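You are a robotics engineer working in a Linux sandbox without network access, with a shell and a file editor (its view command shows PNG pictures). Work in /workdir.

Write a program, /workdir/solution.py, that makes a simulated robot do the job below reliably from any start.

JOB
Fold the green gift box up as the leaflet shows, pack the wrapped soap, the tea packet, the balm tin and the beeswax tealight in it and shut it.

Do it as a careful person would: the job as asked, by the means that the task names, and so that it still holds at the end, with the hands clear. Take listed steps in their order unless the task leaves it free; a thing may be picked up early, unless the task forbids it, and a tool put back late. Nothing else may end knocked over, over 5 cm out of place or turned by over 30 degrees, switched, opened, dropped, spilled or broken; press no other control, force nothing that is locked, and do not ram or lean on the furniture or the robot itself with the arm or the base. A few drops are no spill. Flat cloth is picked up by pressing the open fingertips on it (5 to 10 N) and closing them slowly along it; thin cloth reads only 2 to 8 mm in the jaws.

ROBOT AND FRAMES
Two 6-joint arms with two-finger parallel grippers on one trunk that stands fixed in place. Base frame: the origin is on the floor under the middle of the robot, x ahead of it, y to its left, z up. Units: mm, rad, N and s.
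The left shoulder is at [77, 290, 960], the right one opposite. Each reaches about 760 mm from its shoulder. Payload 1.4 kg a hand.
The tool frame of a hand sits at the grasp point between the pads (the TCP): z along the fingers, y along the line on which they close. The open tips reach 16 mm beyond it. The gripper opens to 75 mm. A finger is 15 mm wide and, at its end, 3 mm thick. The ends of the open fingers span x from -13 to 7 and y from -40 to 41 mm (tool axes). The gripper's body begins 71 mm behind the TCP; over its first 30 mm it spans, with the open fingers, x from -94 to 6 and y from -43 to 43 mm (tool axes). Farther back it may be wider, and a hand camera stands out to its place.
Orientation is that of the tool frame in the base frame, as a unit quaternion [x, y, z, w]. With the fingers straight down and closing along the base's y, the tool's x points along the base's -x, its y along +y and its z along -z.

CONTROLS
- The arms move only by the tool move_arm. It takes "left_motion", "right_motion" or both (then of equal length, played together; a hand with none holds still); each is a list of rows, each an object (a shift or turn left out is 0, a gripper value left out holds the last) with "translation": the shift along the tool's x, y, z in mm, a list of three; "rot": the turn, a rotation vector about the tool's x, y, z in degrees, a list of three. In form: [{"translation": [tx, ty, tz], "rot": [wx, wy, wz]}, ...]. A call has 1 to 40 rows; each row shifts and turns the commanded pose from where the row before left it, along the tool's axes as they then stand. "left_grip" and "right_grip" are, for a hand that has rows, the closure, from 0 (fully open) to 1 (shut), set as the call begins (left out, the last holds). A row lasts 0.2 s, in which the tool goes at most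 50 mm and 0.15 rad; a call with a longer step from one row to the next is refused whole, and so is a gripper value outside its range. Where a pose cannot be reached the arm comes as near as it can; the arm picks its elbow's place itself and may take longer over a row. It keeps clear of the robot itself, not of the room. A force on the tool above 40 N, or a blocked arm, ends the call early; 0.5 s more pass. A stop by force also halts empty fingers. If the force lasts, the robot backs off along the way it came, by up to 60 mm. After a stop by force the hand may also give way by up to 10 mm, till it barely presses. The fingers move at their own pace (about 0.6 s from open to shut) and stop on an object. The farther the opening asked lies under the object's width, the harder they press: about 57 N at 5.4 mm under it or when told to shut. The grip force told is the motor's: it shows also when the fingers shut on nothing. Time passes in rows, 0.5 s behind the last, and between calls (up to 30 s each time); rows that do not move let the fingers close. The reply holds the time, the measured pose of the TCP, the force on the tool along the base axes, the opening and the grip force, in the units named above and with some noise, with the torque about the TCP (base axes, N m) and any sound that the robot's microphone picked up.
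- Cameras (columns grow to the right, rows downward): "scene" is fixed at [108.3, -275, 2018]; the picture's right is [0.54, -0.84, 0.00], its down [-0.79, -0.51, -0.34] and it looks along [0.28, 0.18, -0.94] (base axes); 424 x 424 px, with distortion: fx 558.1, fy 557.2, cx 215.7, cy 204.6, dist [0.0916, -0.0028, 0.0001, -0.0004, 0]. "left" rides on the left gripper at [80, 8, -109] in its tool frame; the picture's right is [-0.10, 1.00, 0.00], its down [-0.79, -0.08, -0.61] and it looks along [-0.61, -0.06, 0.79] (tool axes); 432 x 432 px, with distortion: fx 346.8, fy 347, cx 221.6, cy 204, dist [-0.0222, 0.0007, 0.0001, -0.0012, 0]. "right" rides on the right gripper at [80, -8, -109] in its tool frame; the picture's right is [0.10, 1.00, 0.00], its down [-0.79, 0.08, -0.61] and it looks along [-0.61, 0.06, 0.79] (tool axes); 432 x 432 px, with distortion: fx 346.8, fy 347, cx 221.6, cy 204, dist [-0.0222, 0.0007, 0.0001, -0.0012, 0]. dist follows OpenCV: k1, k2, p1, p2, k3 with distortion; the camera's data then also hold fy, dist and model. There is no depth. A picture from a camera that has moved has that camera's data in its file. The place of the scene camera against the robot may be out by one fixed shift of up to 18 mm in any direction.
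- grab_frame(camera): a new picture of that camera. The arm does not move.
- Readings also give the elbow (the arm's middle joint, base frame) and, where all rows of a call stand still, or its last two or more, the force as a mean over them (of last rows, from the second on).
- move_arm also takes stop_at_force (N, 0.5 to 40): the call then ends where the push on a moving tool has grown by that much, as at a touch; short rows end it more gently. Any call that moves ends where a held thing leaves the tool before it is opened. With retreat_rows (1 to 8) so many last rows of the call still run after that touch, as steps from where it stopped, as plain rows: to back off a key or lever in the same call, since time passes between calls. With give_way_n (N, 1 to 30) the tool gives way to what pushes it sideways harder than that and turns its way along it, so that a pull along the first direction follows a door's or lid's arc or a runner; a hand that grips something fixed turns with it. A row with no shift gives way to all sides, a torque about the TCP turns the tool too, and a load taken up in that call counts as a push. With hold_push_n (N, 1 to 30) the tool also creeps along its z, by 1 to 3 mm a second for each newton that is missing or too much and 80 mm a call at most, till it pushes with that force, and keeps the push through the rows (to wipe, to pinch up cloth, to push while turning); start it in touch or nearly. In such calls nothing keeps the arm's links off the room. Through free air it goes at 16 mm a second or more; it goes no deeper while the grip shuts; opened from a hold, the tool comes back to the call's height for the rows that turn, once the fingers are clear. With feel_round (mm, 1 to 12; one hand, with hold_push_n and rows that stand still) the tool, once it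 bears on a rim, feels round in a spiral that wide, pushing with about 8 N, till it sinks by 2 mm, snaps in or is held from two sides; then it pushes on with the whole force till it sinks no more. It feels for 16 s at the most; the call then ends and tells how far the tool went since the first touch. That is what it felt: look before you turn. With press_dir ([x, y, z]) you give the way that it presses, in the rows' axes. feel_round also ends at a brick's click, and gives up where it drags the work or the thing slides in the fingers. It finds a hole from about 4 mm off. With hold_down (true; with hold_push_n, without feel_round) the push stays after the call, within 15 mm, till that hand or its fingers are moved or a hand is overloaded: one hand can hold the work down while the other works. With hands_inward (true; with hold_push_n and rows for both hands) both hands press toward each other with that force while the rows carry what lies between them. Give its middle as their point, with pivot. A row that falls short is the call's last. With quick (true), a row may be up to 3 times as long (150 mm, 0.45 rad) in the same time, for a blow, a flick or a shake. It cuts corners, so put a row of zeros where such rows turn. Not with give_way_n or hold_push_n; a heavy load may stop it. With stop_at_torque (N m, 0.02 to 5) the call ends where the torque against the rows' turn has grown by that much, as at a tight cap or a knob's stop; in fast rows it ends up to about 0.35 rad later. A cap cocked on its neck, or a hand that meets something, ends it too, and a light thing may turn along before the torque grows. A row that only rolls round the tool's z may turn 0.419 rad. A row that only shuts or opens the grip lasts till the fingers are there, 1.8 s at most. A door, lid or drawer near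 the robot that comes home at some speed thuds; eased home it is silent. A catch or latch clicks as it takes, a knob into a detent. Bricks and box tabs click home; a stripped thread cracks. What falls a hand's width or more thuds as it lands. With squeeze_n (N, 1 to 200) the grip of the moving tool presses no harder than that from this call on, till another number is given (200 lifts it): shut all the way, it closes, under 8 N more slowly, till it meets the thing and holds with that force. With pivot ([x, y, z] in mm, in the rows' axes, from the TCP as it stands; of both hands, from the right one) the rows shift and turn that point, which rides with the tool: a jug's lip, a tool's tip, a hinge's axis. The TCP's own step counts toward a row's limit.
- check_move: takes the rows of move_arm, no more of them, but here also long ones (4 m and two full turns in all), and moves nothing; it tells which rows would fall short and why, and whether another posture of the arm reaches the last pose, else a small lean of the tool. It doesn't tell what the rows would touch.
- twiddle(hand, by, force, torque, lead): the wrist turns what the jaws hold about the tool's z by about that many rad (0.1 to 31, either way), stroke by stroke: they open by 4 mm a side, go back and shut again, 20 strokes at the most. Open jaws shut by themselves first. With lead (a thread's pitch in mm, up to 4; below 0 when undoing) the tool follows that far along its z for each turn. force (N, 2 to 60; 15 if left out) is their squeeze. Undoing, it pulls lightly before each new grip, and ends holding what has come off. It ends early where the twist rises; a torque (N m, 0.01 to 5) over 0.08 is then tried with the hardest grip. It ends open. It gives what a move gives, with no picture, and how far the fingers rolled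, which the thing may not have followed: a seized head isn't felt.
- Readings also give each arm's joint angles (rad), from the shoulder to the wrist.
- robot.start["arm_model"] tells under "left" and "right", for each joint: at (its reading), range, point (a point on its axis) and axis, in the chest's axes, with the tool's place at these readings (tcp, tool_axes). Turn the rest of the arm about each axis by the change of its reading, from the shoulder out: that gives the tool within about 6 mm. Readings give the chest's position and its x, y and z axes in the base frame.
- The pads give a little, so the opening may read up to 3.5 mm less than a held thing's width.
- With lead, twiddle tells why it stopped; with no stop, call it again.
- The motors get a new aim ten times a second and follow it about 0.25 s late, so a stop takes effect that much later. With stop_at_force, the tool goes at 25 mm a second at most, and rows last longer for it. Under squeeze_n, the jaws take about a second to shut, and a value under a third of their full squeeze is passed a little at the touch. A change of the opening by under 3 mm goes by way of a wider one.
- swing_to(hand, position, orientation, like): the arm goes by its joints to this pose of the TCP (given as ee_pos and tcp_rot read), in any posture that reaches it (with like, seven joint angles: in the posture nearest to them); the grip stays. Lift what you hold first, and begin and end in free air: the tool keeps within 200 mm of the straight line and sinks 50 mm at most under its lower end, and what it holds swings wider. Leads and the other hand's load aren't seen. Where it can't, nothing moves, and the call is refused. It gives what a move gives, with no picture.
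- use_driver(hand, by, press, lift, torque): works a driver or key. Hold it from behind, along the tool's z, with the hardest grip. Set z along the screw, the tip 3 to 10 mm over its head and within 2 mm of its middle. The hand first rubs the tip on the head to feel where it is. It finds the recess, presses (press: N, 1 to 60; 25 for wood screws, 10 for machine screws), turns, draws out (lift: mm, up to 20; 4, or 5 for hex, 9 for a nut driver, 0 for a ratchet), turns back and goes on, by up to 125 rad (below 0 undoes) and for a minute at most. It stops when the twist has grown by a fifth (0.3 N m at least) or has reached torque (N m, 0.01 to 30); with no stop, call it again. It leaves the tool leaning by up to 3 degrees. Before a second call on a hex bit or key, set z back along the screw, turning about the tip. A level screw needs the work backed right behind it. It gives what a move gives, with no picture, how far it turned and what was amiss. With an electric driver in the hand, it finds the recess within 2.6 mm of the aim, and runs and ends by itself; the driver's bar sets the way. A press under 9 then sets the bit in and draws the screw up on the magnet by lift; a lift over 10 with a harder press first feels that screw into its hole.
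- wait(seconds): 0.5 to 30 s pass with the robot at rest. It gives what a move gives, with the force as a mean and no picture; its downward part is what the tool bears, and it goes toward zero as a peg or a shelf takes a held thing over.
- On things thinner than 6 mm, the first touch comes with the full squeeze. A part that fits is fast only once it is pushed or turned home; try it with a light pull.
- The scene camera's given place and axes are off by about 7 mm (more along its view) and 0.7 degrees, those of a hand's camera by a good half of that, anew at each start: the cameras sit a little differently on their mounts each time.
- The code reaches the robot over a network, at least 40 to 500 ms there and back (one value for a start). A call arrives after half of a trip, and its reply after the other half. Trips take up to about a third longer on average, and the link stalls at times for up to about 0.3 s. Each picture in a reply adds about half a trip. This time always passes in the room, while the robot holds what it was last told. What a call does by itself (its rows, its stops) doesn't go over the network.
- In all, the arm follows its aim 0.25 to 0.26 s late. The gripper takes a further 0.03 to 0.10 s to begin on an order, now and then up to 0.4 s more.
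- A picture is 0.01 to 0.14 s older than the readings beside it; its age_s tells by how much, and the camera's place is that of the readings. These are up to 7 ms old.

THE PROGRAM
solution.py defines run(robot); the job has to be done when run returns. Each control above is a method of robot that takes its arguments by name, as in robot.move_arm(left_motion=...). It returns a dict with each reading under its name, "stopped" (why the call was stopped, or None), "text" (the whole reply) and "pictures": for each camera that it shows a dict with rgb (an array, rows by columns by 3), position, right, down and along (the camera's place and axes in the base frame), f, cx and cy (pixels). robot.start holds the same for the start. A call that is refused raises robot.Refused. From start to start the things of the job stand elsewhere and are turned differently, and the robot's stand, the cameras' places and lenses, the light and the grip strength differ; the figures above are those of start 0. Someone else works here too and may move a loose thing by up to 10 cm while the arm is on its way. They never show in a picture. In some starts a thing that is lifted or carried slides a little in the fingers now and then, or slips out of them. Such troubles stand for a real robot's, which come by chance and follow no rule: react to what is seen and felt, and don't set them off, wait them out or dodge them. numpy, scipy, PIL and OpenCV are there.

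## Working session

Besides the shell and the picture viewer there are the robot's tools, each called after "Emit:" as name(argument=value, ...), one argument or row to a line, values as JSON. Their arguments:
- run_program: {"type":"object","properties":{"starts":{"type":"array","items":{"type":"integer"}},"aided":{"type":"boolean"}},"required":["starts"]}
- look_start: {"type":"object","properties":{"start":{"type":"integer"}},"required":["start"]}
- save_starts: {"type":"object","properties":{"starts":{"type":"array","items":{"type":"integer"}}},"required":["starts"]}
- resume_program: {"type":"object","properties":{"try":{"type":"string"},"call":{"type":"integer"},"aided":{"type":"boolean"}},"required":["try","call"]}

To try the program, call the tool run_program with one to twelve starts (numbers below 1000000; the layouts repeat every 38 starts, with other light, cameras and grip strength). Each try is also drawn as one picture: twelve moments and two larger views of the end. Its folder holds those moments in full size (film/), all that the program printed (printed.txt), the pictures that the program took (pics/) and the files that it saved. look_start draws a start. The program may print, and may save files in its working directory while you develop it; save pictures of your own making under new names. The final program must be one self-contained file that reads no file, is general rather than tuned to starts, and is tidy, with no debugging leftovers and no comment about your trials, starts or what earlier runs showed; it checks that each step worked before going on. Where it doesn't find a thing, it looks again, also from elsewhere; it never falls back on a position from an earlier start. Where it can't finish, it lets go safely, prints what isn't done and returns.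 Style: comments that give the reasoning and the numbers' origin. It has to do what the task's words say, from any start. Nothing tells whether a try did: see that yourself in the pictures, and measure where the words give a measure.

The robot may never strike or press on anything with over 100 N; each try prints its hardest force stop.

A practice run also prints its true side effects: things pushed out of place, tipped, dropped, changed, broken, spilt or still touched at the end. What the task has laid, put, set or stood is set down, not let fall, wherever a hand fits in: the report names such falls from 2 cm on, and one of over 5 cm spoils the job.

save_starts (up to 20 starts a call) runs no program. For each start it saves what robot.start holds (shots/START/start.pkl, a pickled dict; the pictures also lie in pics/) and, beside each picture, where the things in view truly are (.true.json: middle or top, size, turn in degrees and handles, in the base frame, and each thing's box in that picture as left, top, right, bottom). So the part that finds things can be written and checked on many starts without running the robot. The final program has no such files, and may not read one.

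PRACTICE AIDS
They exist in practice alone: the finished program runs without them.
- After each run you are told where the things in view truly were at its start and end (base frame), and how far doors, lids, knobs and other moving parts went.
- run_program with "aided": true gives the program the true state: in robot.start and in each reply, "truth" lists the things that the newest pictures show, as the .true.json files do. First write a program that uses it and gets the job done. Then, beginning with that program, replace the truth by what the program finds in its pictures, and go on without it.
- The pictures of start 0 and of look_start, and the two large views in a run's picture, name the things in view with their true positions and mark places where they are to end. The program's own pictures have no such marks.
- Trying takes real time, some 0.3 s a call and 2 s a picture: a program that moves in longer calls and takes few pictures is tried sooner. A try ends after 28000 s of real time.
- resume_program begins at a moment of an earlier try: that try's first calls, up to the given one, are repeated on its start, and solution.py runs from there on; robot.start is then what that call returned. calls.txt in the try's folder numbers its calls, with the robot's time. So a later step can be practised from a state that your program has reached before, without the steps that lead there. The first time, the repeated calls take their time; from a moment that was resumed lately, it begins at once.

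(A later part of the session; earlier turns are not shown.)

```bash
cd /workdir; cat src/e_room.py src/f_rig.py
```

```text
# ---------------------------------------------------------------- the gifts and the table

PURPLE, PALE, YELLOW = range(3)
# Half length, half width, radius of the corners, height, and the colour that marks it.
GIFT_SHAPES = {
    'soap': (30, 20, 2, 18, PURPLE),
    'tea packet': (30, 22, 1, 18, PALE),
    'balm tin': (25, 25, 25, 18, PALE),
    'tealight': (19.5, 19.5, 19.5, 16, YELLOW),
}
TIN_LABEL = 21.3  # radius of the orange label inside the tin's bare rim


class Gift:
    """A gift where it lies: the middle of its underside, and the heading of its length."""

    def __init__(self, name, p, yaw=0.0):
        self.name, self.p, self.yaw, self.axes = name, np.array(p, float), yaw, spin(yaw)
        length, width, self.corner, self.height, self.colour = GIFT_SHAPES[name]
        self.half, self.round = np.array([length, width]), self.corner == length

    def corners(self, grown=0.0):
        """Points around the underside, then around the top."""
        angles = np.arange(7.5, 360, 15)
        ways = np.c_[cos(angles), sin(angles)]
        outline = np.c_[np.sign(ways) * (self.half - self.corner) + ways * (self.corner + grown), 0 * angles]
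        return self.p + np.vstack([outline, outline + EZ * self.height]) @ self.axes.T

    def side_distance(self, points):
        beyond = np.abs((points - self.p) @ self.axes[:, :2]) - self.half + self.corner
        return np.linalg.norm(np.maximum(beyond, 0), axis=-1) - self.corner

    def distance(self, points):
        side, above = self.side_distance(points), points[..., 2] - self.p[2] - self.height
        return np.where(above > 0, np.hypot(np.maximum(side, 0), above), side)


def colour_shares(view):
    """Brightness, and the shares of red, green and blue in it."""
    rgb = cv2.GaussianBlur(view.rgb, (0, 0), 0.7)
    total = rgb.sum(-1)
    return total, *np.moveaxis(rgb, -1, 0) / (total + 10)


def ramp(value, none, full):
    return np.clip((value - none) / (full - none), 0, 1).astype(np.float32)


def gift_colours(view):
    """How purple, pale and yellow each pixel is.

    Blue's share is 0.2 on wood and 0.3 on white; the yellow measure is 0.12 on
    wood and 0.24 on wax. Glare shifts both, hence the wide ramps.
    """
    total, red, green, blue = colour_shares(view)
    lit = ramp(total, 130, 220) * ramp(view.greenness, 0.12, 0.05)
    purple = ramp(green, 0.315, 0.295) * ramp(blue, 0.28, 0.33) * ramp(total, 80, 140)
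    yellow = ramp(green - blue - 0.6 * (red - green), 0.05, 0.24)
    return np.dstack([purple, ramp(blue, 0.21, 0.3) * lit * (1 - purple), yellow * lit])


def gift_pattern(gift, cell, level, view=None):
    """Weights by colour that give 1 on a perfect match: its colour within its outline, none just outside."""
    half = int(50 / cell)

    def area(grown, part=slice(None)):
        points = view.feet(gift.corners(grown)[part], level) if view else gift.corners(grown)
        fine = np.zeros((4 * (2 * half + 1),) * 2, np.float32)
        paint(fine, ((points - gift.p) / cell + half) * 4 + 1.5, 1)
        return cv2.resize(fine, None, fx=0.25, fy=0.25, interpolation=cv2.INTER_AREA)

    def even(weights):
        return weights / weights.sum()

    body, top = area(0), slice(24, None)
    around = even(area(5) - body)
    pattern = np.zeros(body.shape + (3,), np.float32)
    if gift.name == 'balm tin':
        label = area(TIN_LABEL - gift.corner, top)
        pattern[..., YELLOW] = 0.6 * (even(label) - even(body - label))
        pattern[..., PALE] = 0.6 * (even(body - label) - around / 2 - even(label) / 2)
    else:
        # Print covers the middle, and it is the rim that tells the place.
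        pattern[..., gift.colour] = even(body - 0.6 * area(-7, top)) - around
    if gift.name == 'tealight':
        # The tin's label is nearly as yellow, but has a pale rim.
        pattern[..., PALE] = 0.7 * (even(area(12) - area(8)) - even(area(6) - area(2)))
    return pattern


def match_gift(gift, views, low, high, cell, yaws):
    """Places over an area, the gift's best match at each, and the heading among yaws that gives it.

    On coarse cells the views are merged; on fine ones each has its own outline, sides and all.
    """
    fine, half = cell < 2, int(50 / cell)
    level = gift.p[2] - TABLE + gift.height * (1 if fine else 0.6)
    grid = table_grid(low - half * cell, high + (half + 0.5) * cell, cell, level)
    places = grid[half:-half, half:-half] - EZ * (level + TABLE - gift.p[2])
    layers = []
    for view, colours in views:
        pixels = view.project(grid)
        shown = view.shows(pixels).astype(np.float32)
        if shown[half:-half, half:-half].any():
            layers.append((view, shown, sample(colours, pixels) * shown[..., None]))
    if layers and not fine:
        count = sum(shown for _, shown, _ in layers)
        layers = [(None, np.minimum(count, 1), sum(layer[2] for layer in layers) / np.maximum(count, 1)[..., None])]
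    scores = []
    for yaw in yaws:
        total = weight = np.zeros(places.shape[:2])
        for view, shown, colours in layers:
            pattern = gift_pattern(Gift(gift.name, gift.p, yaw), cell, level, view)
            extent = np.abs(pattern).sum(-1)
            share = ramp(cv2.matchTemplate(shown, extent / extent.sum(), cv2.TM_CCORR), 0.6, 1)
            total, weight = total + share * cv2.matchTemplate(colours, pattern, cv2.TM_CCORR), weight + share
        scores.append(total / (weight + 0.15))
    return places.reshape(-1, 3), np.max(scores, 0).ravel(), np.array(yaws)[np.argmax(scores, 0).ravel()]


def weakest_side(gift, views):
    """Contrast across the poorest quarter of a gift's outline. A corner of some larger thing has none there."""
    inset, colour = (TIN_LABEL - gift.corner, YELLOW) if gift.name == 'balm tin' else (0, gift.colour)
    total, count = np.zeros(48), np.zeros(48)
    for view, colours in views:
        outline = gift.corners(inset)[24 * bool(inset):]
        hull = cv2.convexHull(view.feet(outline, gift.p[2] - TABLE)[:, :2].astype(np.float32))[:, 0] - gift.p[:2]
        middle = (hull.min(0) + hull.max(0)) / 2
        ways = np.c_[cos(np.arange(48) * 7.5), sin(np.arange(48) * 7.5)]
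        normals = (np.roll(hull, -1, 0) - hull) @ [[0, -1], [1, 0]]
        radii = 1 / (ways @ normals.T / (((hull - middle) * normals).sum(1) + 1e-9)).max(1)
        pixels = view.project(gift.p + np.stack([np.c_[middle + ways * (radii[:, None] + d), 0 * radii] for d in (-2.5, 2.5)]))
        shown = view.shows(pixels).all(0)
        inner, outer = sample(colours, pixels)[..., colour]
        total, count = total + shown * (inner - outer), count + shown
    total, count = (ndimage.uniform_filter1d(a, 12, mode='wrap') for a in (total, count))
    return (total / (count + 0.1)).min()


def find_gift(name, views, low, high, others=(), floor=0.0):
    """Search an area for a gift that lies at the height floor; None if it does not show."""
    views = [(view, gift_colours(view)) for view in views]
    gift = Gift(name, [0, 0, TABLE + floor])
    steps = np.arange(1) if gift.round else np.arange(-3, 4)
    places, scores, yaws = match_gift(gift, views, np.array(low[:2], float), np.array(high[:2], float), 3.0,
                                      [0] if gift.round else range(0, 180, 15))
    for other in others:
        scores *= (other.name == name) | (other.side_distance(places) > 5)
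    best = 0.4, None
    find_gift.score = []  #DBG
    for _ in range(3):
        k = scores.argmax()
        if scores[k] < 0.12 or best[0] > 1.0:
            break
        gift = Gift(name, places[k], yaws[k])
        scores *= np.linalg.norm(places - gift.p, axis=1) > 30
        for reach, cell, step in ((9, 1.5, 5), (3, 1.0, 1.5)):
            near, match, turned = match_gift(gift, views, gift.p[:2] - reach, gift.p[:2] + reach, cell, gift.yaw + step * steps)
            gift = Gift(name, near[match.argmax()], turned[match.argmax()])
        side = weakest_side(gift, views)
        find_gift.score.append((round(match.max(), 2), round(side, 2)))  #DBG
        if side > 0.08 and match.max() + side > best[0]:
            best = match.max() + side, gift
    return best[1]


class Room:
    """The table's edges, and the height of whatever else stands on it."""

    CELL = 10.0
    LOW, HIGH = np.array([100.0, -700.0, TABLE]), np.array([1000.0, 800.0])
    EASEL, EASEL_SLOPE = 280.0, 2.2  # the leaflet's stand: its height, and its rise per mm behind its foot
    GEAR, TUBE = 145.0, 85.0  # heights of the tallest candle gear and of the mould tubes

    def __init__(self):
        self.near = self.right = None
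        self.grid = table_grid(self.LOW, self.HIGH, self.CELL)
        self.assume(490)

    def assume(self, reach):
        """Until they are seen, reckon with low things up to x = reach, and the easel's height beyond."""
        self.set_heights(np.where(self.grid[..., 0] > reach, self.EASEL, self.TUBE))

    def set_heights(self, heights):
        self.heights = heights
        free = np.arange(0, 420, self.CELL) >= heights[..., None]
        self.field = (ndimage.distance_transform_edt(free) - 0.5) * self.CELL

    def distance(self, points):
        cells = np.moveaxis((points - self.LOW) / self.CELL, -1, 0)
        return ndimage.map_coordinates(self.field, cells, order=1, mode='nearest')

    def inside(self, points):
        """How far points lie within the table's near edge and right end."""
        return np.minimum(points[..., 0] - self.near, points[..., 1] - self.right)

    def find_edges(self, views):
        """The top is more yellow than the floor; its edges run along the base's axes."""
        cell, low = 4.0, np.array([100.0, -700.0])
        grid = table_grid(low, (750, 300), cell)
        steps = [[], []]
        for view in views:
            pixels = view.project(grid)
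            red, green, blue = np.moveaxis(sample(view.rgb, pixels), -1, 0)
            yellow = np.where(view.shows(pixels) & (sample(view.greenness, pixels) < 0.05), green - blue, np.nan)
            for axis in (0, 1):
                steps[axis].append(np.clip(np.roll(yellow, -2, axis) - np.roll(yellow, 2, axis), -20, 20))
        edges = []
        for axis in (0, 1):
            step = np.array(steps[axis])
            rise = np.nansum(step, (0, 2 - axis)) / (np.isfinite(step).sum((0, 2 - axis)) + 150)
            rise = ndimage.uniform_filter1d(rise, 4)[:100]
            edges.append(low[axis] + (rise.argmax() - 0.5) * cell)
        self.near, self.right = edges

    def find_things(self, views, from_above, box, gifts):
        """Map what stands on the table: it is where no picture sees wood, the card or a gift."""
        on_table = self.inside(self.grid) > 8
        unknown = on_table & (cKDTree(box.cloud()[:, :2]).query(self.grid[..., :2], distance_upper_bound=20)[0] > 20)
        taken = unknown.copy()
        for view in views:
            view.mask(gifts)
            total, _, green, blue = colour_shares(view)
            pixels = view.project(self.grid)
            wood = view.shows(pixels) & unknown & (np.abs(sample(blue, pixels) - 0.2) < 0.06)
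            if wood.sum() > 30:
                usual = [np.median(sample(image, pixels)[wood]) for image in (total, green, blue)]
                bare = (total > 0.3 * usual[0]) & (np.abs(green - usual[1]) < 0.022) & (np.abs(blue - usual[2]) < 0.055)
                bare = cv2.blur((bare | (view.covered > 0)).astype(np.float32), (5, 5))
                taken &= ~(view.shows(pixels) & (sample(bare, pixels) > 0.7))
        taken = ndimage.binary_opening(taken, np.ones((3, 3)))
        depth = np.cumsum(taken, 0) - np.maximum.accumulate(np.cumsum(taken, 0) * ~taken, 0)
        heights = taken * np.clip(depth * self.CELL * self.EASEL_SLOPE, self.GEAR, self.EASEL)
        self.set_heights(np.maximum(heights, self.find_tubes(from_above) * on_table * (self.TUBE + 5)))

    def find_tubes(self, views):
        """The mould tubes have the colour of the wood; only the pale rings of their mouths show."""
        cell = self.CELL / 5
        grid = table_grid(self.LOW, self.HIGH, cell, self.TUBE)
        radii = np.hypot(*np.mgrid[-13:14, -13:14]) * cell
        ring, around = (ramp(np.abs(radii - radius), 2.5, 0.5) for radius in (15.5, 21))
        total = weight = 0
        for view in views:
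            pixels = view.project(grid)
            shown = ((sample(view.covered, pixels) == 0) & view.camera.within(pixels)).astype(np.float32)
            share = ramp(cv2.filter2D(shown, -1, around / around.sum()), 0.6, 1)
            pale = sample(gift_colours(view)[..., PALE], pixels) * shown
            match = cv2.filter2D(pale, -1, ring / ring.sum() - 1.5 * around / around.sum())
            total, weight = total + share * cv2.dilate(match, np.ones((3, 3))), weight + share
        self.dbg = total / (weight + 0.3)  #DBG
        mouths = (total / (weight + 0.3) > 0.27).astype(np.uint8)
        return cv2.dilate(mouths, (radii < 20).astype(np.uint8))[::5, ::5]

# ---------------------------------------------------------------- moving

JAWS = 75.0  # the gripper's widest opening
ROOM_FRAME = Box(ZERO, 0)


def pointing_down(lean, toward=0, roll=0):
    """Tool axes with the fingers down, and then swung out by lean toward a heading."""
    return spin(toward) @ turn(EY * (180 - lean) * DEG) @ spin(roll)


HOME = {hand: Pose([290, 330 * SIDE[hand], 960], pointing_down(5), ZERO) for hand in HANDS}


def gift_gaps(balls, gift):
    return (gift.distance(balls[..., :3]) - balls[..., 3] - 3).min(-1)


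class Rig:
    """The robot, and what is known of the things before it."""

    def __init__(self, robot):
        self.robot, self.reply = robot, robot.start
        self.arms = {hand: Arm(hand, robot.start) for hand in HANDS}
        self.cameras = {hand: Camera(self.arms[hand], robot.start['pictures'][hand]) for hand in HANDS}
        self.room, self.box, self.gifts = Room(), None, {}
        self.tried = Counter()  # how often each step, and each way of doing one, has been tried

    def read(self, reply):
        self.reply = reply
        for arm in self.arms.values():
            arm.read(reply)

    def run(self, targets, openings=None, **options):
        """Play joint targets on one arm or both; the shorter list waits at its end."""
        count = max(map(len, targets.values()))
        for first in range(0, count, 40):
            orders = {hand + '_grip': 1 - width / JAWS for hand, width in (openings or {}).items() if not first}
            for hand, path in targets.items():
                path = path + path[-1:] * (count - len(path))
                orders[hand + '_motion'] = self.arms[hand].rows(path[first:first + 40])
            try:
                self.read(self.robot.move_arm(**orders, **options))
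            except self.robot.Refused as refusal:
                self.recover_commands(targets)
                raise Trouble(refusal) from None
            if self.reply['stopped']:
                for arm in self.arms.values():
                    arm.forget_command()
                raise Stopped(self.reply['stopped'].split(';')[0])
            if 'out of reach' in self.reply['text']:
                self.recover_commands(targets)
                raise Trouble('the robot cut a move short')

    def recover_commands(self, hands):
        """Rows that were cut short leave the command unknown; a swing to where the hand is sets it anew."""
        for hand in hands:
            self.arms[hand].forget_command()
            try:
                self.read(self.robot.swing_to(hand=hand, position=self.reply[hand + '_ee_pos'],
                                              orientation=self.reply[hand + '_tcp_rot'],
                                              like=self.reply[hand + '_joint angles']))
            except self.robot.Refused:
                pass

    def snap(self, hand):
        picture = self.robot.grab_frame(camera=hand)['pictures'][hand]
        view = View(self.cameras[hand], picture, self.arms[OTHER[hand]].balls_now())
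        view.mask(self.gifts.values())
        return view

    def clearance(self, balls, gifts, cloud=None):
        """Room to spare (mm) between an arm and all but the other arm, for one set of balls or an array of sets.

        The stand fills x < 160, |y| < 420, z < 860; it and the mapped things are given 12 mm.
        Table and box count only when the box's cloud is given.
        """
        centres, radii = balls[..., :3], balls[..., 3]
        beyond = np.stack([centres[..., 0] - 160, np.abs(centres[..., 1]) - 420, centres[..., 2] - 860], -1)
        gaps = np.minimum(np.linalg.norm(np.maximum(beyond, 0), axis=-1), self.room.distance(centres)) - 12
        if cloud is not None:
            gaps = np.min([gaps, centres[..., 2] - TABLE - 3, cloud.query(centres, distance_upper_bound=90)[0] - 2], 0)
        return np.min([(gaps - radii).min(-1)] + [gift_gaps(balls, gift) for gift in gifts], 0)

    def route(self, hand, goal, opening):
        """Targets that take a hand to a pose through free air, and its balls along them."""
        arm = self.arms[hand]
        cloud = self.box and cKDTree(self.box.cloud())
        start, end, home = arm.aim, arm.target(goal)[:6], arm.target(HOME[hand])[:6]

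        def raised(q, lift):
            p, tool = arm.true(q)[:2]
            for back in (0, 30, 60, 100):
                above, slack = arm.solve(p + EZ * lift + unit((arm.origin - p) * [1, 1, 0]) * back, tool)[:2]
                if slack > 0.08:
                    return above
            return q

        def balls_at(q):
            p, tool, points, _ = arm.true(q)
            return np.vstack([arm.balls(p, tool, points, opening), np.c_[p + arm.load @ tool.T, [2] * len(arm.load)]])

        best = (-np.inf,)
        for stops in ([], *([raised(start, lift), raised(end, lift)] for lift in (30, 70, 140, 220)),
                      [raised(start, 90), home, raised(end, 90)], [home]):
            corners = [start, *stops, end]
            path = [target for a, b in zip(corners, corners[1:]) for target in arm.joint_line(a, b)]
            joints = [start] + [target[:6] for target in path]
            balls = np.array([balls_at(start)] + [balls_at(q) for a, b in zip(joints, joints[1:]) for q in blend(a, b, 2)])
            gaps = self.clearance(balls, self.gifts.values(), cloud)
            wanted = min(gaps[0], gaps[-1], 18) - 2
            if gaps.min() > best[0] + 2:
                best = gaps.min(), path, balls[::2]
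            if gaps.min() >= wanted:
                break
        if best[0] < min(wanted, 0) - 4:
            raise Trouble('no free way for the %s hand' % hand)
        return best[1:]

    def travel(self, goals, openings=None, detour=True):
        """Take one hand or both to poses: at once if they keep clear of each other, else in turn."""
        openings = openings or {}
        paths, balls = {}, {hand: [arm.balls_now()] for hand, arm in self.arms.items()}
        for hand, goal in goals.items():
            paths[hand], balls[hand] = self.route(hand, goal, max(self.arms[hand].opening, openings.get(hand, 0)))
        wanted = min(35, *(ball_gap(balls['left'][k], balls['right'][k]) - 3 for k in (0, -1)))
        for first in (None, *goals):
            wait = {hand: len(paths[first]) * (hand != first) if first else 0 for hand in HANDS}
            moments = range(sum(map(len, paths.values())) + 1)
            gap = min(ball_gap(*(balls[hand][np.clip(k - wait[hand], 0, len(balls[hand]) - 1)] for hand in HANDS))
                      for k in moments)
            if gap >= max(wanted, 15):
                for hand in goals:
                    self.arms[hand].trim[:] = 0
                return self.run({hand: [np.r_[self.arms[hand].aim, np.zeros(6)]] * wait[hand] + path
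                                 for hand, path in paths.items()}, openings)
        if not detour:
            raise Trouble("the hands are in each other's way")
        self.travel(HOME, detour=False)
        self.travel(goals, openings, detour=False)

    def let_go(self):
        """Ease the fingers open, and draw low hands back the way they point."""
        low = {hand: arm.pose() for hand, arm in self.arms.items() if arm.where(TIP)[2] < TABLE + 130}
        for distance in (0, 70):
            targets = {}
            for hand, pose in low.items():
                arm = self.arms[hand]
                arm.trim[:] = 0
                back = unit(EZ - pose.axes[:, 2]) * distance
                targets[hand] = [arm.target(pose.moved(back * f)) for f in blend(0, 1, 6)]
            widths = {hand: min(self.arms[hand].opening + 14, JAWS) for hand in low if self.arms[hand].opening > 1}
            try:
                if targets:
                    self.run(targets, None if distance else widths, squeeze_n=200)
            except Trouble:
                pass  # a stop has taken the strain off as well


class Hand:
    """An arm that is given poses, and tells places, in the frame of the thing it works on."""

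    def __init__(self, rig, name, frame=ROOM_FRAME):
        self.rig, self.name, self.arm, self.frame = rig, name, rig.arms[name], frame

    def target(self, pose):
        return self.arm.target(pose.within(self.frame))

    def where(self, point):
        return (self.arm.where(point) - self.frame.p) @ self.frame.axes

    def play(self, poses, opening=None, **options):
        play_together({self: poses}, None if opening is None else {self.name: opening}, **options)

    def glide(self, goal, step=12):
        """Go to a pose in a straight line."""
        poses = self.arm.aimed_pose().line_to(goal.within(self.frame), step)
        self.rig.run({self.name: [self.arm.target(pose) for pose in poses]})

    def settle(self, goal, tolerance=1.5, tries=3):
        settle_together({self: goal}, tolerance, tries)

    def untrim(self):
        self.arm.trim[:] = 0


def play_together(poses, openings=None, **options):
    targets = {hand.name: [hand.target(pose) for pose in path] for hand, path in poses.items()}
    next(iter(poses)).rig.run(targets, openings, **options)


def settle_together(goals, tolerance, tries):
    """Friction leaves the joints short of their aim; nudge them until the fingertips are within tolerance (mm)."""
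    for _ in range(tries):
        moves = {}
        for hand, goal in goals.items():
            twisted = np.linalg.norm(turn_between(hand.arm.pose().axes, hand.frame.axes @ goal.axes)) > 0.015
            if twisted or np.linalg.norm(hand.where(TIP) - goal.p - goal.axes @ TIP) > tolerance:
                hand.arm.correct(hand.target(goal))
                moves[hand] = [goal] * 2
        if not moves:
            return
        play_together(moves)
```

```bash
cd /workdir; cat src/g_look.py src/h_plan.py
```

```text
# ---------------------------------------------------------------- looking

def viewpoint(rig, hand, points, opening, distances, dislike, other):
    """The pose from which a hand's camera shows most of some points, with the other arm's balls at `other`.

    dislike gives a cost from the distance, the line of sight and the tool's axes.
    """
    arm, camera = rig.arms[hand], rig.cameras[hand]
    seat, seat_axes = camera.seat()
    sights = [(0, 0)] + list(product(range(0, 360, 30), (15, 30, 45, 55)))
    table = np.array([(distance, toward, 180 - tilt, roll) for distance in distances
                      for toward, tilt in sights for roll in range(0, 360, 20)], float)
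    aimed = Rotation.from_euler('ZYZ', table[:, 1:], degrees=True).as_matrix()
    # The fingers fill the picture's lower middle, so the camera aims a little above them.
    axes = aimed @ turn(EX * (-9 if opening else -14) * DEG)
    eye, tool = points.mean(0) - aimed[..., 2] * table[:, :1], axes @ seat_axes.T
    p = eye - tool @ seat
    _, slack, joints, _ = arm.solve(p, tool)
    keep = slack > 0.1
    table, aimed, axes, eye, tool, p, slack, joints = (a[keep] for a in (table, aimed, axes, eye, tool, p, slack, joints))
    balls = arm.balls(p, tool, joints, opening)
    margin = np.minimum(rig.clearance(balls, rig.gifts.values(), rig.box and cKDTree(rig.box.cloud())) - 20, (slack - 0.1) * 120)
    pixels = camera.pixels((points - eye[:, None]) @ axes)
    seen = camera.within(pixels)
    columns, rows = (pixels * seen[..., None]).astype(int).transpose(2, 0, 1)
    seen &= camera.hand_mask(opening)[rows, columns] == 0
    value = 40 * seen.mean(1) + np.minimum(margin, 10) - dislike(table[:, 0], aimed[..., 2], tool)
    best = (-np.inf, None)
    for k in np.argsort(-value):
        if value[k] <= best[0]:
            break
        if margin[k] > 0 and ball_gap(balls[k], other) > 55:
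            rays, offsets = unit(points - eye[k]), other[:, :3] - eye[k]
            aside = (offsets ** 2).sum(1) - np.maximum(rays @ offsets.T, 0) ** 2
            hidden = seen[k] & (aside < (other[:, 3] + 20) ** 2).any(1)
            best = max(best, (value[k] - 40 * hidden.mean(), k))
    if best[1] is None:
        return None, None
    return Pose(p[best[1]], tool[best[1]], ZERO), balls[best[1]]


def tilt_of(sight):
    return np.arccos(np.clip(-sight[..., 2], -1, 1)) / DEG


def look(rig, points, distances, tilt, stereo=True):
    """Take a picture with each hand of its points, from about that tilt, both at once. The fingers are shut."""
    goals, sights = {}, []
    balls = {hand: rig.arms[hand].balls_at(rig.arms[hand].target(HOME[hand])[:6], 0) for hand in HANDS}
    for hand in points:
        def dislike(distance, sight, tool):
            # Each hand keeps to its own side, and two lines of sight tell most when 50 degrees apart.
            cost = 0.04 * (distance - distances[0]) + 0.25 * np.abs(tilt_of(sight) - tilt) + 12 * np.maximum(SIDE[hand] * sight[:, 1] + 0.2, 0)
            return cost + sum(0.25 * np.maximum(50 - np.arccos(np.clip(sight @ before, -1, 1)) / DEG, 0) for before in sights)

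        pose, there = viewpoint(rig, hand, points[hand], 0, distances, dislike, balls[OTHER[hand]])
        if pose:
            goals[hand], balls[hand] = pose, there
            sights += [unit(points[hand].mean(0) - pose.p - pose.axes @ rig.cameras[hand].seat()[0])] * stereo
    rig.travel({**HOME, **goals}, dict.fromkeys(goals, 0))
    return [rig.snap(hand) for hand in goals]


def patch(x, y, half):
    """Points over a square of the table."""
    return table_grid((x - half, y - half), (x + half + 1, y + half + 1), half / 3).reshape(-1, 3)


def survey(rig, shift):
    """Pictures of all the table that the arms can reach, in overlapping squares."""
    views = []
    for left, right in (((400, 380), (380, -380)), ((600, 330), (580, -330)), ((580, 130), (380, -130)), ((380, 130), (580, -130))):
        squares = {'left': patch(*left, 140) + shift, 'right': patch(*right, 140) + shift}
        views += look(rig, squares, (450, 520), 10, stereo=False)
    return views


def calibration_views(rig, hand):
    """Six pictures of the blank with the fingers open, from postures as unlike as may be."""
    rig.travel({OTHER[hand]: HOME[OTHER[hand]]})
    outline, views = rig.box.corners(), []
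    for y, nearest in ((60, 420), (-40, 320), (170, 320), (60, 330), (0, 280), (130, 280)):
        def dislike(distance, sight, tool):
            alike = [np.arccos(np.clip(((tool * view.tool).sum((1, 2)) - 1) / 2, -1, 1)) / DEG for view in views]
            return 0.08 * (distance - nearest) + 0.4 * np.maximum(tilt_of(sight) - 35, 0) - 0.4 * np.min(alike + [0 * distance + 50], 0)

        points = outline[np.abs(rig.box.local(outline)[:, 1] - y) < 190]
        pose, _ = viewpoint(rig, hand, points, JAWS, nearest + np.array([0, 70, 150, 250]), dislike,
                            rig.arms[OTHER[hand]].balls_now())
        if pose:
            rig.travel({hand: pose}, {hand: JAWS})
            views.append(rig.snap(hand))
    return views


def get_bearings(rig):
    """Find the blank, calibrate the arms on it, and map the table and the gifts."""
    spread = np.r_[30, 30, 5, [1] * len(CREASES)]
    for shift in (ZERO, np.array([-50, 60, 0]), np.array([50, -60, 0])):
        wide = survey(rig, shift)
        rig.box, area = search_box(wide, Box([450, -100], 0), 400, range(0, 360, 10), 30)
        dbg('coarse', rig.box.p, rig.box.yaw, int(area))  #DBG
        if area < 40000:  # under half of the blank
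            continue
        rig.room.assume(rig.box.p[0] + 140)
        close = {hand: calibration_views(rig, hand) for hand in HANDS[::-1]}
        views = wide + close['right'] + close['left']
        (box, _, share), = fit_boxes([(rig.box, spread, views)], (40, 40, 30, 30, 20, 15, 10, 6, 4, 3, 3), True)
        for view in views:
            view.mask()
        tips = [tip for own in close.values() if own for tip in fingertips(own)]
        (rig.box, _, share), = fit_boxes([(box, spread, views)], (4, 3, 3), True, tips)
        dbg('calibrated %.2f' % share, len(views), len(tips), 'tips')  #DBG
        if share > 0.65:  # a sound fit has 0.8 to 0.9 of its edges in place
            break
        for arm in rig.arms.values():
            arm.errors = np.zeros(18)
    else:
        raise Trouble('the flat box was not found')
    rig.box = Box(rig.box.p, rig.box.yaw)
    rig.room.find_edges(views)
    for name in GIFT_SHAPES:
        note_gift(rig, name, views)
    rig.room.find_things(views, wide, rig.box, rig.gifts.values())
    missing = [name for name in GIFT_SHAPES if name not in rig.gifts]
    for name in missing:
        seek_gift(rig, name)
    if missing:
        rig.room.find_things(views, wide, rig.box, rig.gifts.values())


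def note_gift(rig, name, views, middle=None, reach=0):
    """Search views for a gift, about a place or all over the table, and note where it lies."""
    low, high = (rig.room.near, rig.room.right), (780, 560)
    if middle is not None:
        low, high = np.maximum(middle[:2] - reach, low), middle[:2] + reach
    gift = find_gift(name, views, low, high, rig.gifts.values(), 0 if middle is None else middle[2] - TABLE)
    dbg('gift', name, find_gift.score, gift and gift.p, gift and round(gift.yaw))  #DBG
    if gift:
        rig.gifts[name] = gift
    return gift


def seek_gift(rig, name, last=None):
    """Look for a gift about where it last was, and then all over the table."""
    rig.gifts.pop(name, None)
    if last is not None:
        for half in (90, 150):
            if note_gift(rig, name, look(rig, dict.fromkeys(HANDS, patch(*last[:2], half)), (330, 400, 470), 10), last, half + 30):
                return
    for shift in ([40, 50, 0], [-60, -40, 0]):
        if note_gift(rig, name, survey(rig, np.array(shift))):
            return
    raise Trouble('the %s was not found' % name)


def check_box(rig, expected=None):
    """Look at the box and fit it anew. The creases in `expected` have been worked, and should have those angles."""
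    expected = expected or {}
    guess, views = rig.box.bent(expected), []
    moved = [kin for name in expected for kin in family(name)]
    for nearest, tilt in ((330, 35), (440, 20), (380, 45)):
        points = np.vstack([guess.corners()] + [guess.corners([name]) for name in moved] * 3)
        views = views[-2:] + look(rig, dict.fromkeys(HANDS, points), (nearest, nearest + 70, nearest + 150), tilt)
        if not views:
            continue
        box, spread, share = measure_box(views, guess, list(expected))
        if share < 0.55:
            # Someone may have moved it, by up to 10 cm.
            found = search_box(views, guess, 150, guess.yaw + np.arange(-48, 49, 6), 0)[0]
            box, spread, share = max((box, spread, share), measure_box(views, found, list(expected)), key=lambda fit: fit[2])
        dbg_box(rig, box, spread, share)  #DBG
        if share > 0.45:
            guess = box
            if all(spread[3 + CREASES.index(name)] < 3 for name in expected if name != 'top'):
                break
    if share <= 0.45:
        raise Trouble('the box does not look as it should')
    rig.box = box
    return views


def confirm_box(rig, hand):
    """Just before touching the box, see that it is still there, and take this arm's own word for where."""
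    spread = np.r_[3, 3, 1, [2] * len(CREASES)]
    view = rig.snap(hand)
    (box, left, share), = fit_boxes([(rig.box, spread, [view])], (14, 8, 5, 4))
    dbg('  confirm %.2f' % share, rig.box.local(box.p), '%.1f' % (box.yaw - rig.box.yaw), len(view.edges(box, 4)[0]))  #DBG
    if share < 0.3 and len(view.edges(box, 4)[0]) > 25:
        raise Trouble('the box has been moved')
    rig.box = Box(box.p, box.yaw, rig.box.angles)

# ---------------------------------------------------------------- choosing how to do a step

AMPLE = 15.0  # mm of clearance beyond which more is no better
Plan = namedtuple('Plan', 'score hand way other_way balls')
NO_PLAN = Plan(-40.0, None, None, None, None)


def worth(margin):
    """What a clearance counts for; eating into the safety margins counts three times."""
    return np.minimum(margin, AMPLE) + 2 * np.minimum(margin, 0)


class Part:
    """One hand's part in a step: the ways to do it, each with a cost and key poses in the box's frame.

    The hand is to keep clear of the cloud, and to be able to press down with `need` (N).
    """

    def __init__(self, ways, costs, keys, opening, cloud, need=None, shortlist=40):
        self.ways, self.costs, self.opening, self.shortlist = ways, np.array(costs), opening, shortlist
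        self.p, self.axes = (np.array([[getattr(pose, field) for pose in row] for row in keys]) for field in ('p', 'axes'))
        self.need = None if need is None else np.broadcast_to(need, len(ways))
        balls = np.vstack([hand_balls('left', opening)[~ENDS], hand_balls('right', opening)[8]])
        centres = balls[:, :3] @ np.swapaxes(self.axes, -1, -2) + self.p[..., None, :]
        gaps = np.minimum(centres[..., 2] - 3, cKDTree(cloud).query(centres, distance_upper_bound=52)[0] - 2)
        self.margins = (gaps - balls[:, 3]).min((1, 2))

    def reach(self, rig, hand, boxes, ways):
        """Poses, joints, margins and costs of some ways with the box at these places, as far as the arm alone tells."""
        p = np.concatenate([box.p + self.p[ways] @ box.axes.T for box in boxes], 1)
        axes = np.concatenate([box.axes @ self.axes[ways] for box in boxes], 1)
        _, slack, points, joint_axes = rig.arms[hand].solve(p, axes)
        margins, costs = np.minimum(self.margins[ways], (slack.min(1) - 0.08) * 120), self.costs[ways]
        if self.need is not None:
            tips = p + axes @ TIP
            margins = np.minimum(margins, rig.room.inside(tips).min(1) - 5)
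            costs = costs + 40 * np.maximum(0, 1 - strongest_press(tips, points, joint_axes).min(1) / self.need[ways])
        return p, axes, points, margins, costs

    def rate(self, rig, hand, boxes, gifts):
        """The most promising ways, with their margins, costs and balls."""
        ways = np.nonzero(self.margins > -8)[0]
        p, axes, points, margins, costs = self.reach(rig, hand, boxes, ways)
        best = np.argsort(costs - worth(margins))
        best = best[margins[best] > -8][:self.shortlist]
        balls = rig.arms[hand].balls(p[best], axes[best], points[best], self.opening)
        margins = np.minimum(margins[best], rig.clearance(balls, gifts).min(1))
        return [self.ways[k] for k in ways[best]], margins, costs[best], balls


def low_corner(axes):
    """x of that corner of a fingertip which meets a level surface first."""
    return -5 * np.clip(axes[2, 0] / 0.1, -1, 1)


# How a holding hand may lean, toward which heading, and rolled by how much.
STANCES = list(product((10, 18, 25, 32, 40, 48), range(0, 360, 30), (0, 45, -45, 90, -90)))
STANCE_AXES = [pointing_down(*stance) for stance in STANCES]


def holding(spots, cloud):
    """The part of a hand that presses the card down, on one of some spots given as (need, x, y, z)."""
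    ways = [(spot[1:], k) for spot in spots for k in range(len(STANCES))]
    needs = np.repeat([spot[0] for spot in spots], len(STANCES))
    costs = 0.05 * np.array([STANCES[k][0] for _, k in ways]) + 40 * np.maximum(0, 1 - Hold.FORCE / needs)
    keys = [[Pose((x, y, z + lift), STANCE_AXES[k]) for lift in (0, 50)] for (x, y, z), k in ways]
    return Part(ways, costs, keys, 0, cloud, np.minimum(needs, Hold.FORCE), shortlist=300)


class Hold(Hand):
    """A hand that presses the card on the table with its shut fingertips."""

    FORCE = 20.0

    def __init__(self, rig, name, way):
        super().__init__(rig, name, rig.box)
        self.spot, self.axes, self.force = np.array(way[0], float), STANCE_AXES[way[1]], self.FORCE
        self.corner = np.array([low_corner(self.axes), 0, 16])

    def pose(self, height, share=0):
        return Pose(self.spot + EZ * height, self.axes, self.corner, -EZ * self.force * share)

    def landing(self):
        return [self.pose(height) for height in (38, 26, 16, 10, 6, 3, 0, -2)]

    def press(self):
        poses = self.landing()
        while True:
            try:
                return self.play(poses + [self.pose(0, share) for share in blend(0, 1, 5)])
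            except Stopped:  # the arm counts as blocked a little sooner in some postures
                poses, self.force = [], 0.8 * self.force
                if self.force < 10:
                    raise

    def release(self):
        self.play([self.pose(0, share) for share in (0.6, 0.3, 0)] + [self.pose(height) for height in (10, 30, 50, 70)])


class Step:
    """Something done to the box by a working hand, mostly with the other one's help.

    A step is laid out in the box's own frame, so it can be tried for size wherever the box may stand.
    """

    help = None  # the other hand's part
    meetings = {0: slice(None)}  # for key poses of the helper, those of the worker that must clear them
    footing = ()  # places that must have the table under them

    def __init__(self, box, name):
        self.box, self.name, self.label = Box(ZERO, 0, box.angles), name, type(self).__name__ + ' ' + name

    def mismatch(self, way, other_ways):
        """Cost of combining a way with each of the helper's."""
        return 0

    def stands(self, rig, box):
        return all(rig.room.inside(box.at(*point)) > 0 for point in self.footing)

    def plan(self, rig, boxes, gifts):
        """The best pair of ways with the box at these places; ways that were tried before count less."""
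        best = NO_PLAN
        for hand in HANDS * self.stands(rig, boxes[0]):
            ways, margins, costs, balls = self.work.rate(rig, hand, boxes, gifts)
            costs = costs + [5 * rig.tried[self.label, hand, way] for way in ways]
            helper = None
            for k in np.argsort(costs - worth(margins)):
                if worth(margins[k]) - costs[k] <= best.score:
                    break
                if not self.help:
                    best = Plan(worth(margins[k]) - costs[k], hand, ways[k], None, balls[k])
                    break
                helper = helper or self.help.rate(rig, OTHER[hand], boxes, gifts)
                other_ways, other_margins, other_costs, other_balls = helper
                if not other_ways:
                    break
                cost = costs[k] + other_costs + self.mismatch(ways[k], other_ways)
                margin = np.minimum(other_margins, margins[k])
                order = np.argsort(cost - worth(margin))
                for some in np.split(order, range(20, len(order), 20)):
                    if worth(margin[some[0]]) - cost[some[0]] <= best.score:
                        break
                    # The robot stops arms that come within about 30 mm of each other.
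                    gaps = [self.gaps(other_balls[some, theirs], balls[k, own]) - 30 for theirs, own in self.meetings.items()]
                    scores = worth(np.minimum(margin[some], np.min(gaps, 0))) - cost[some]
                    if scores.max() > best.score:
                        j = some[scores.argmax()]
                        best = Plan(scores.max(), hand, ways[k], other_ways[j], np.vstack([balls[k], other_balls[j]]))
        return best

    @staticmethod
    def gaps(sets, balls):
        balls = balls.reshape(-1, 4)
        nearest = (cdist(sets[..., :3].reshape(-1, 3), balls[:, :3]) - balls[:, 3]).min(1)
        return (nearest.reshape(len(sets), -1) - sets[..., 3]).min(1)

    def take_up(self, rig, plan, hover, opening):
        """Bring the hands over their places, look once more, and have the helper hold the card down."""
        other = OTHER[plan.hand]
        waiting = Hold(rig, other, plan.other_way).pose(50).within(rig.box) if self.help else HOME[other]
        rig.travel({plan.hand: hover.within(rig.box), other: waiting}, {plan.hand: opening, other: 0})
        confirm_box(rig, plan.hand)
        hold = self.help and Hold(rig, other, plan.other_way)
        if hold:
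            hold.press()
        return Hand(rig, plan.hand, rig.box), hold
```

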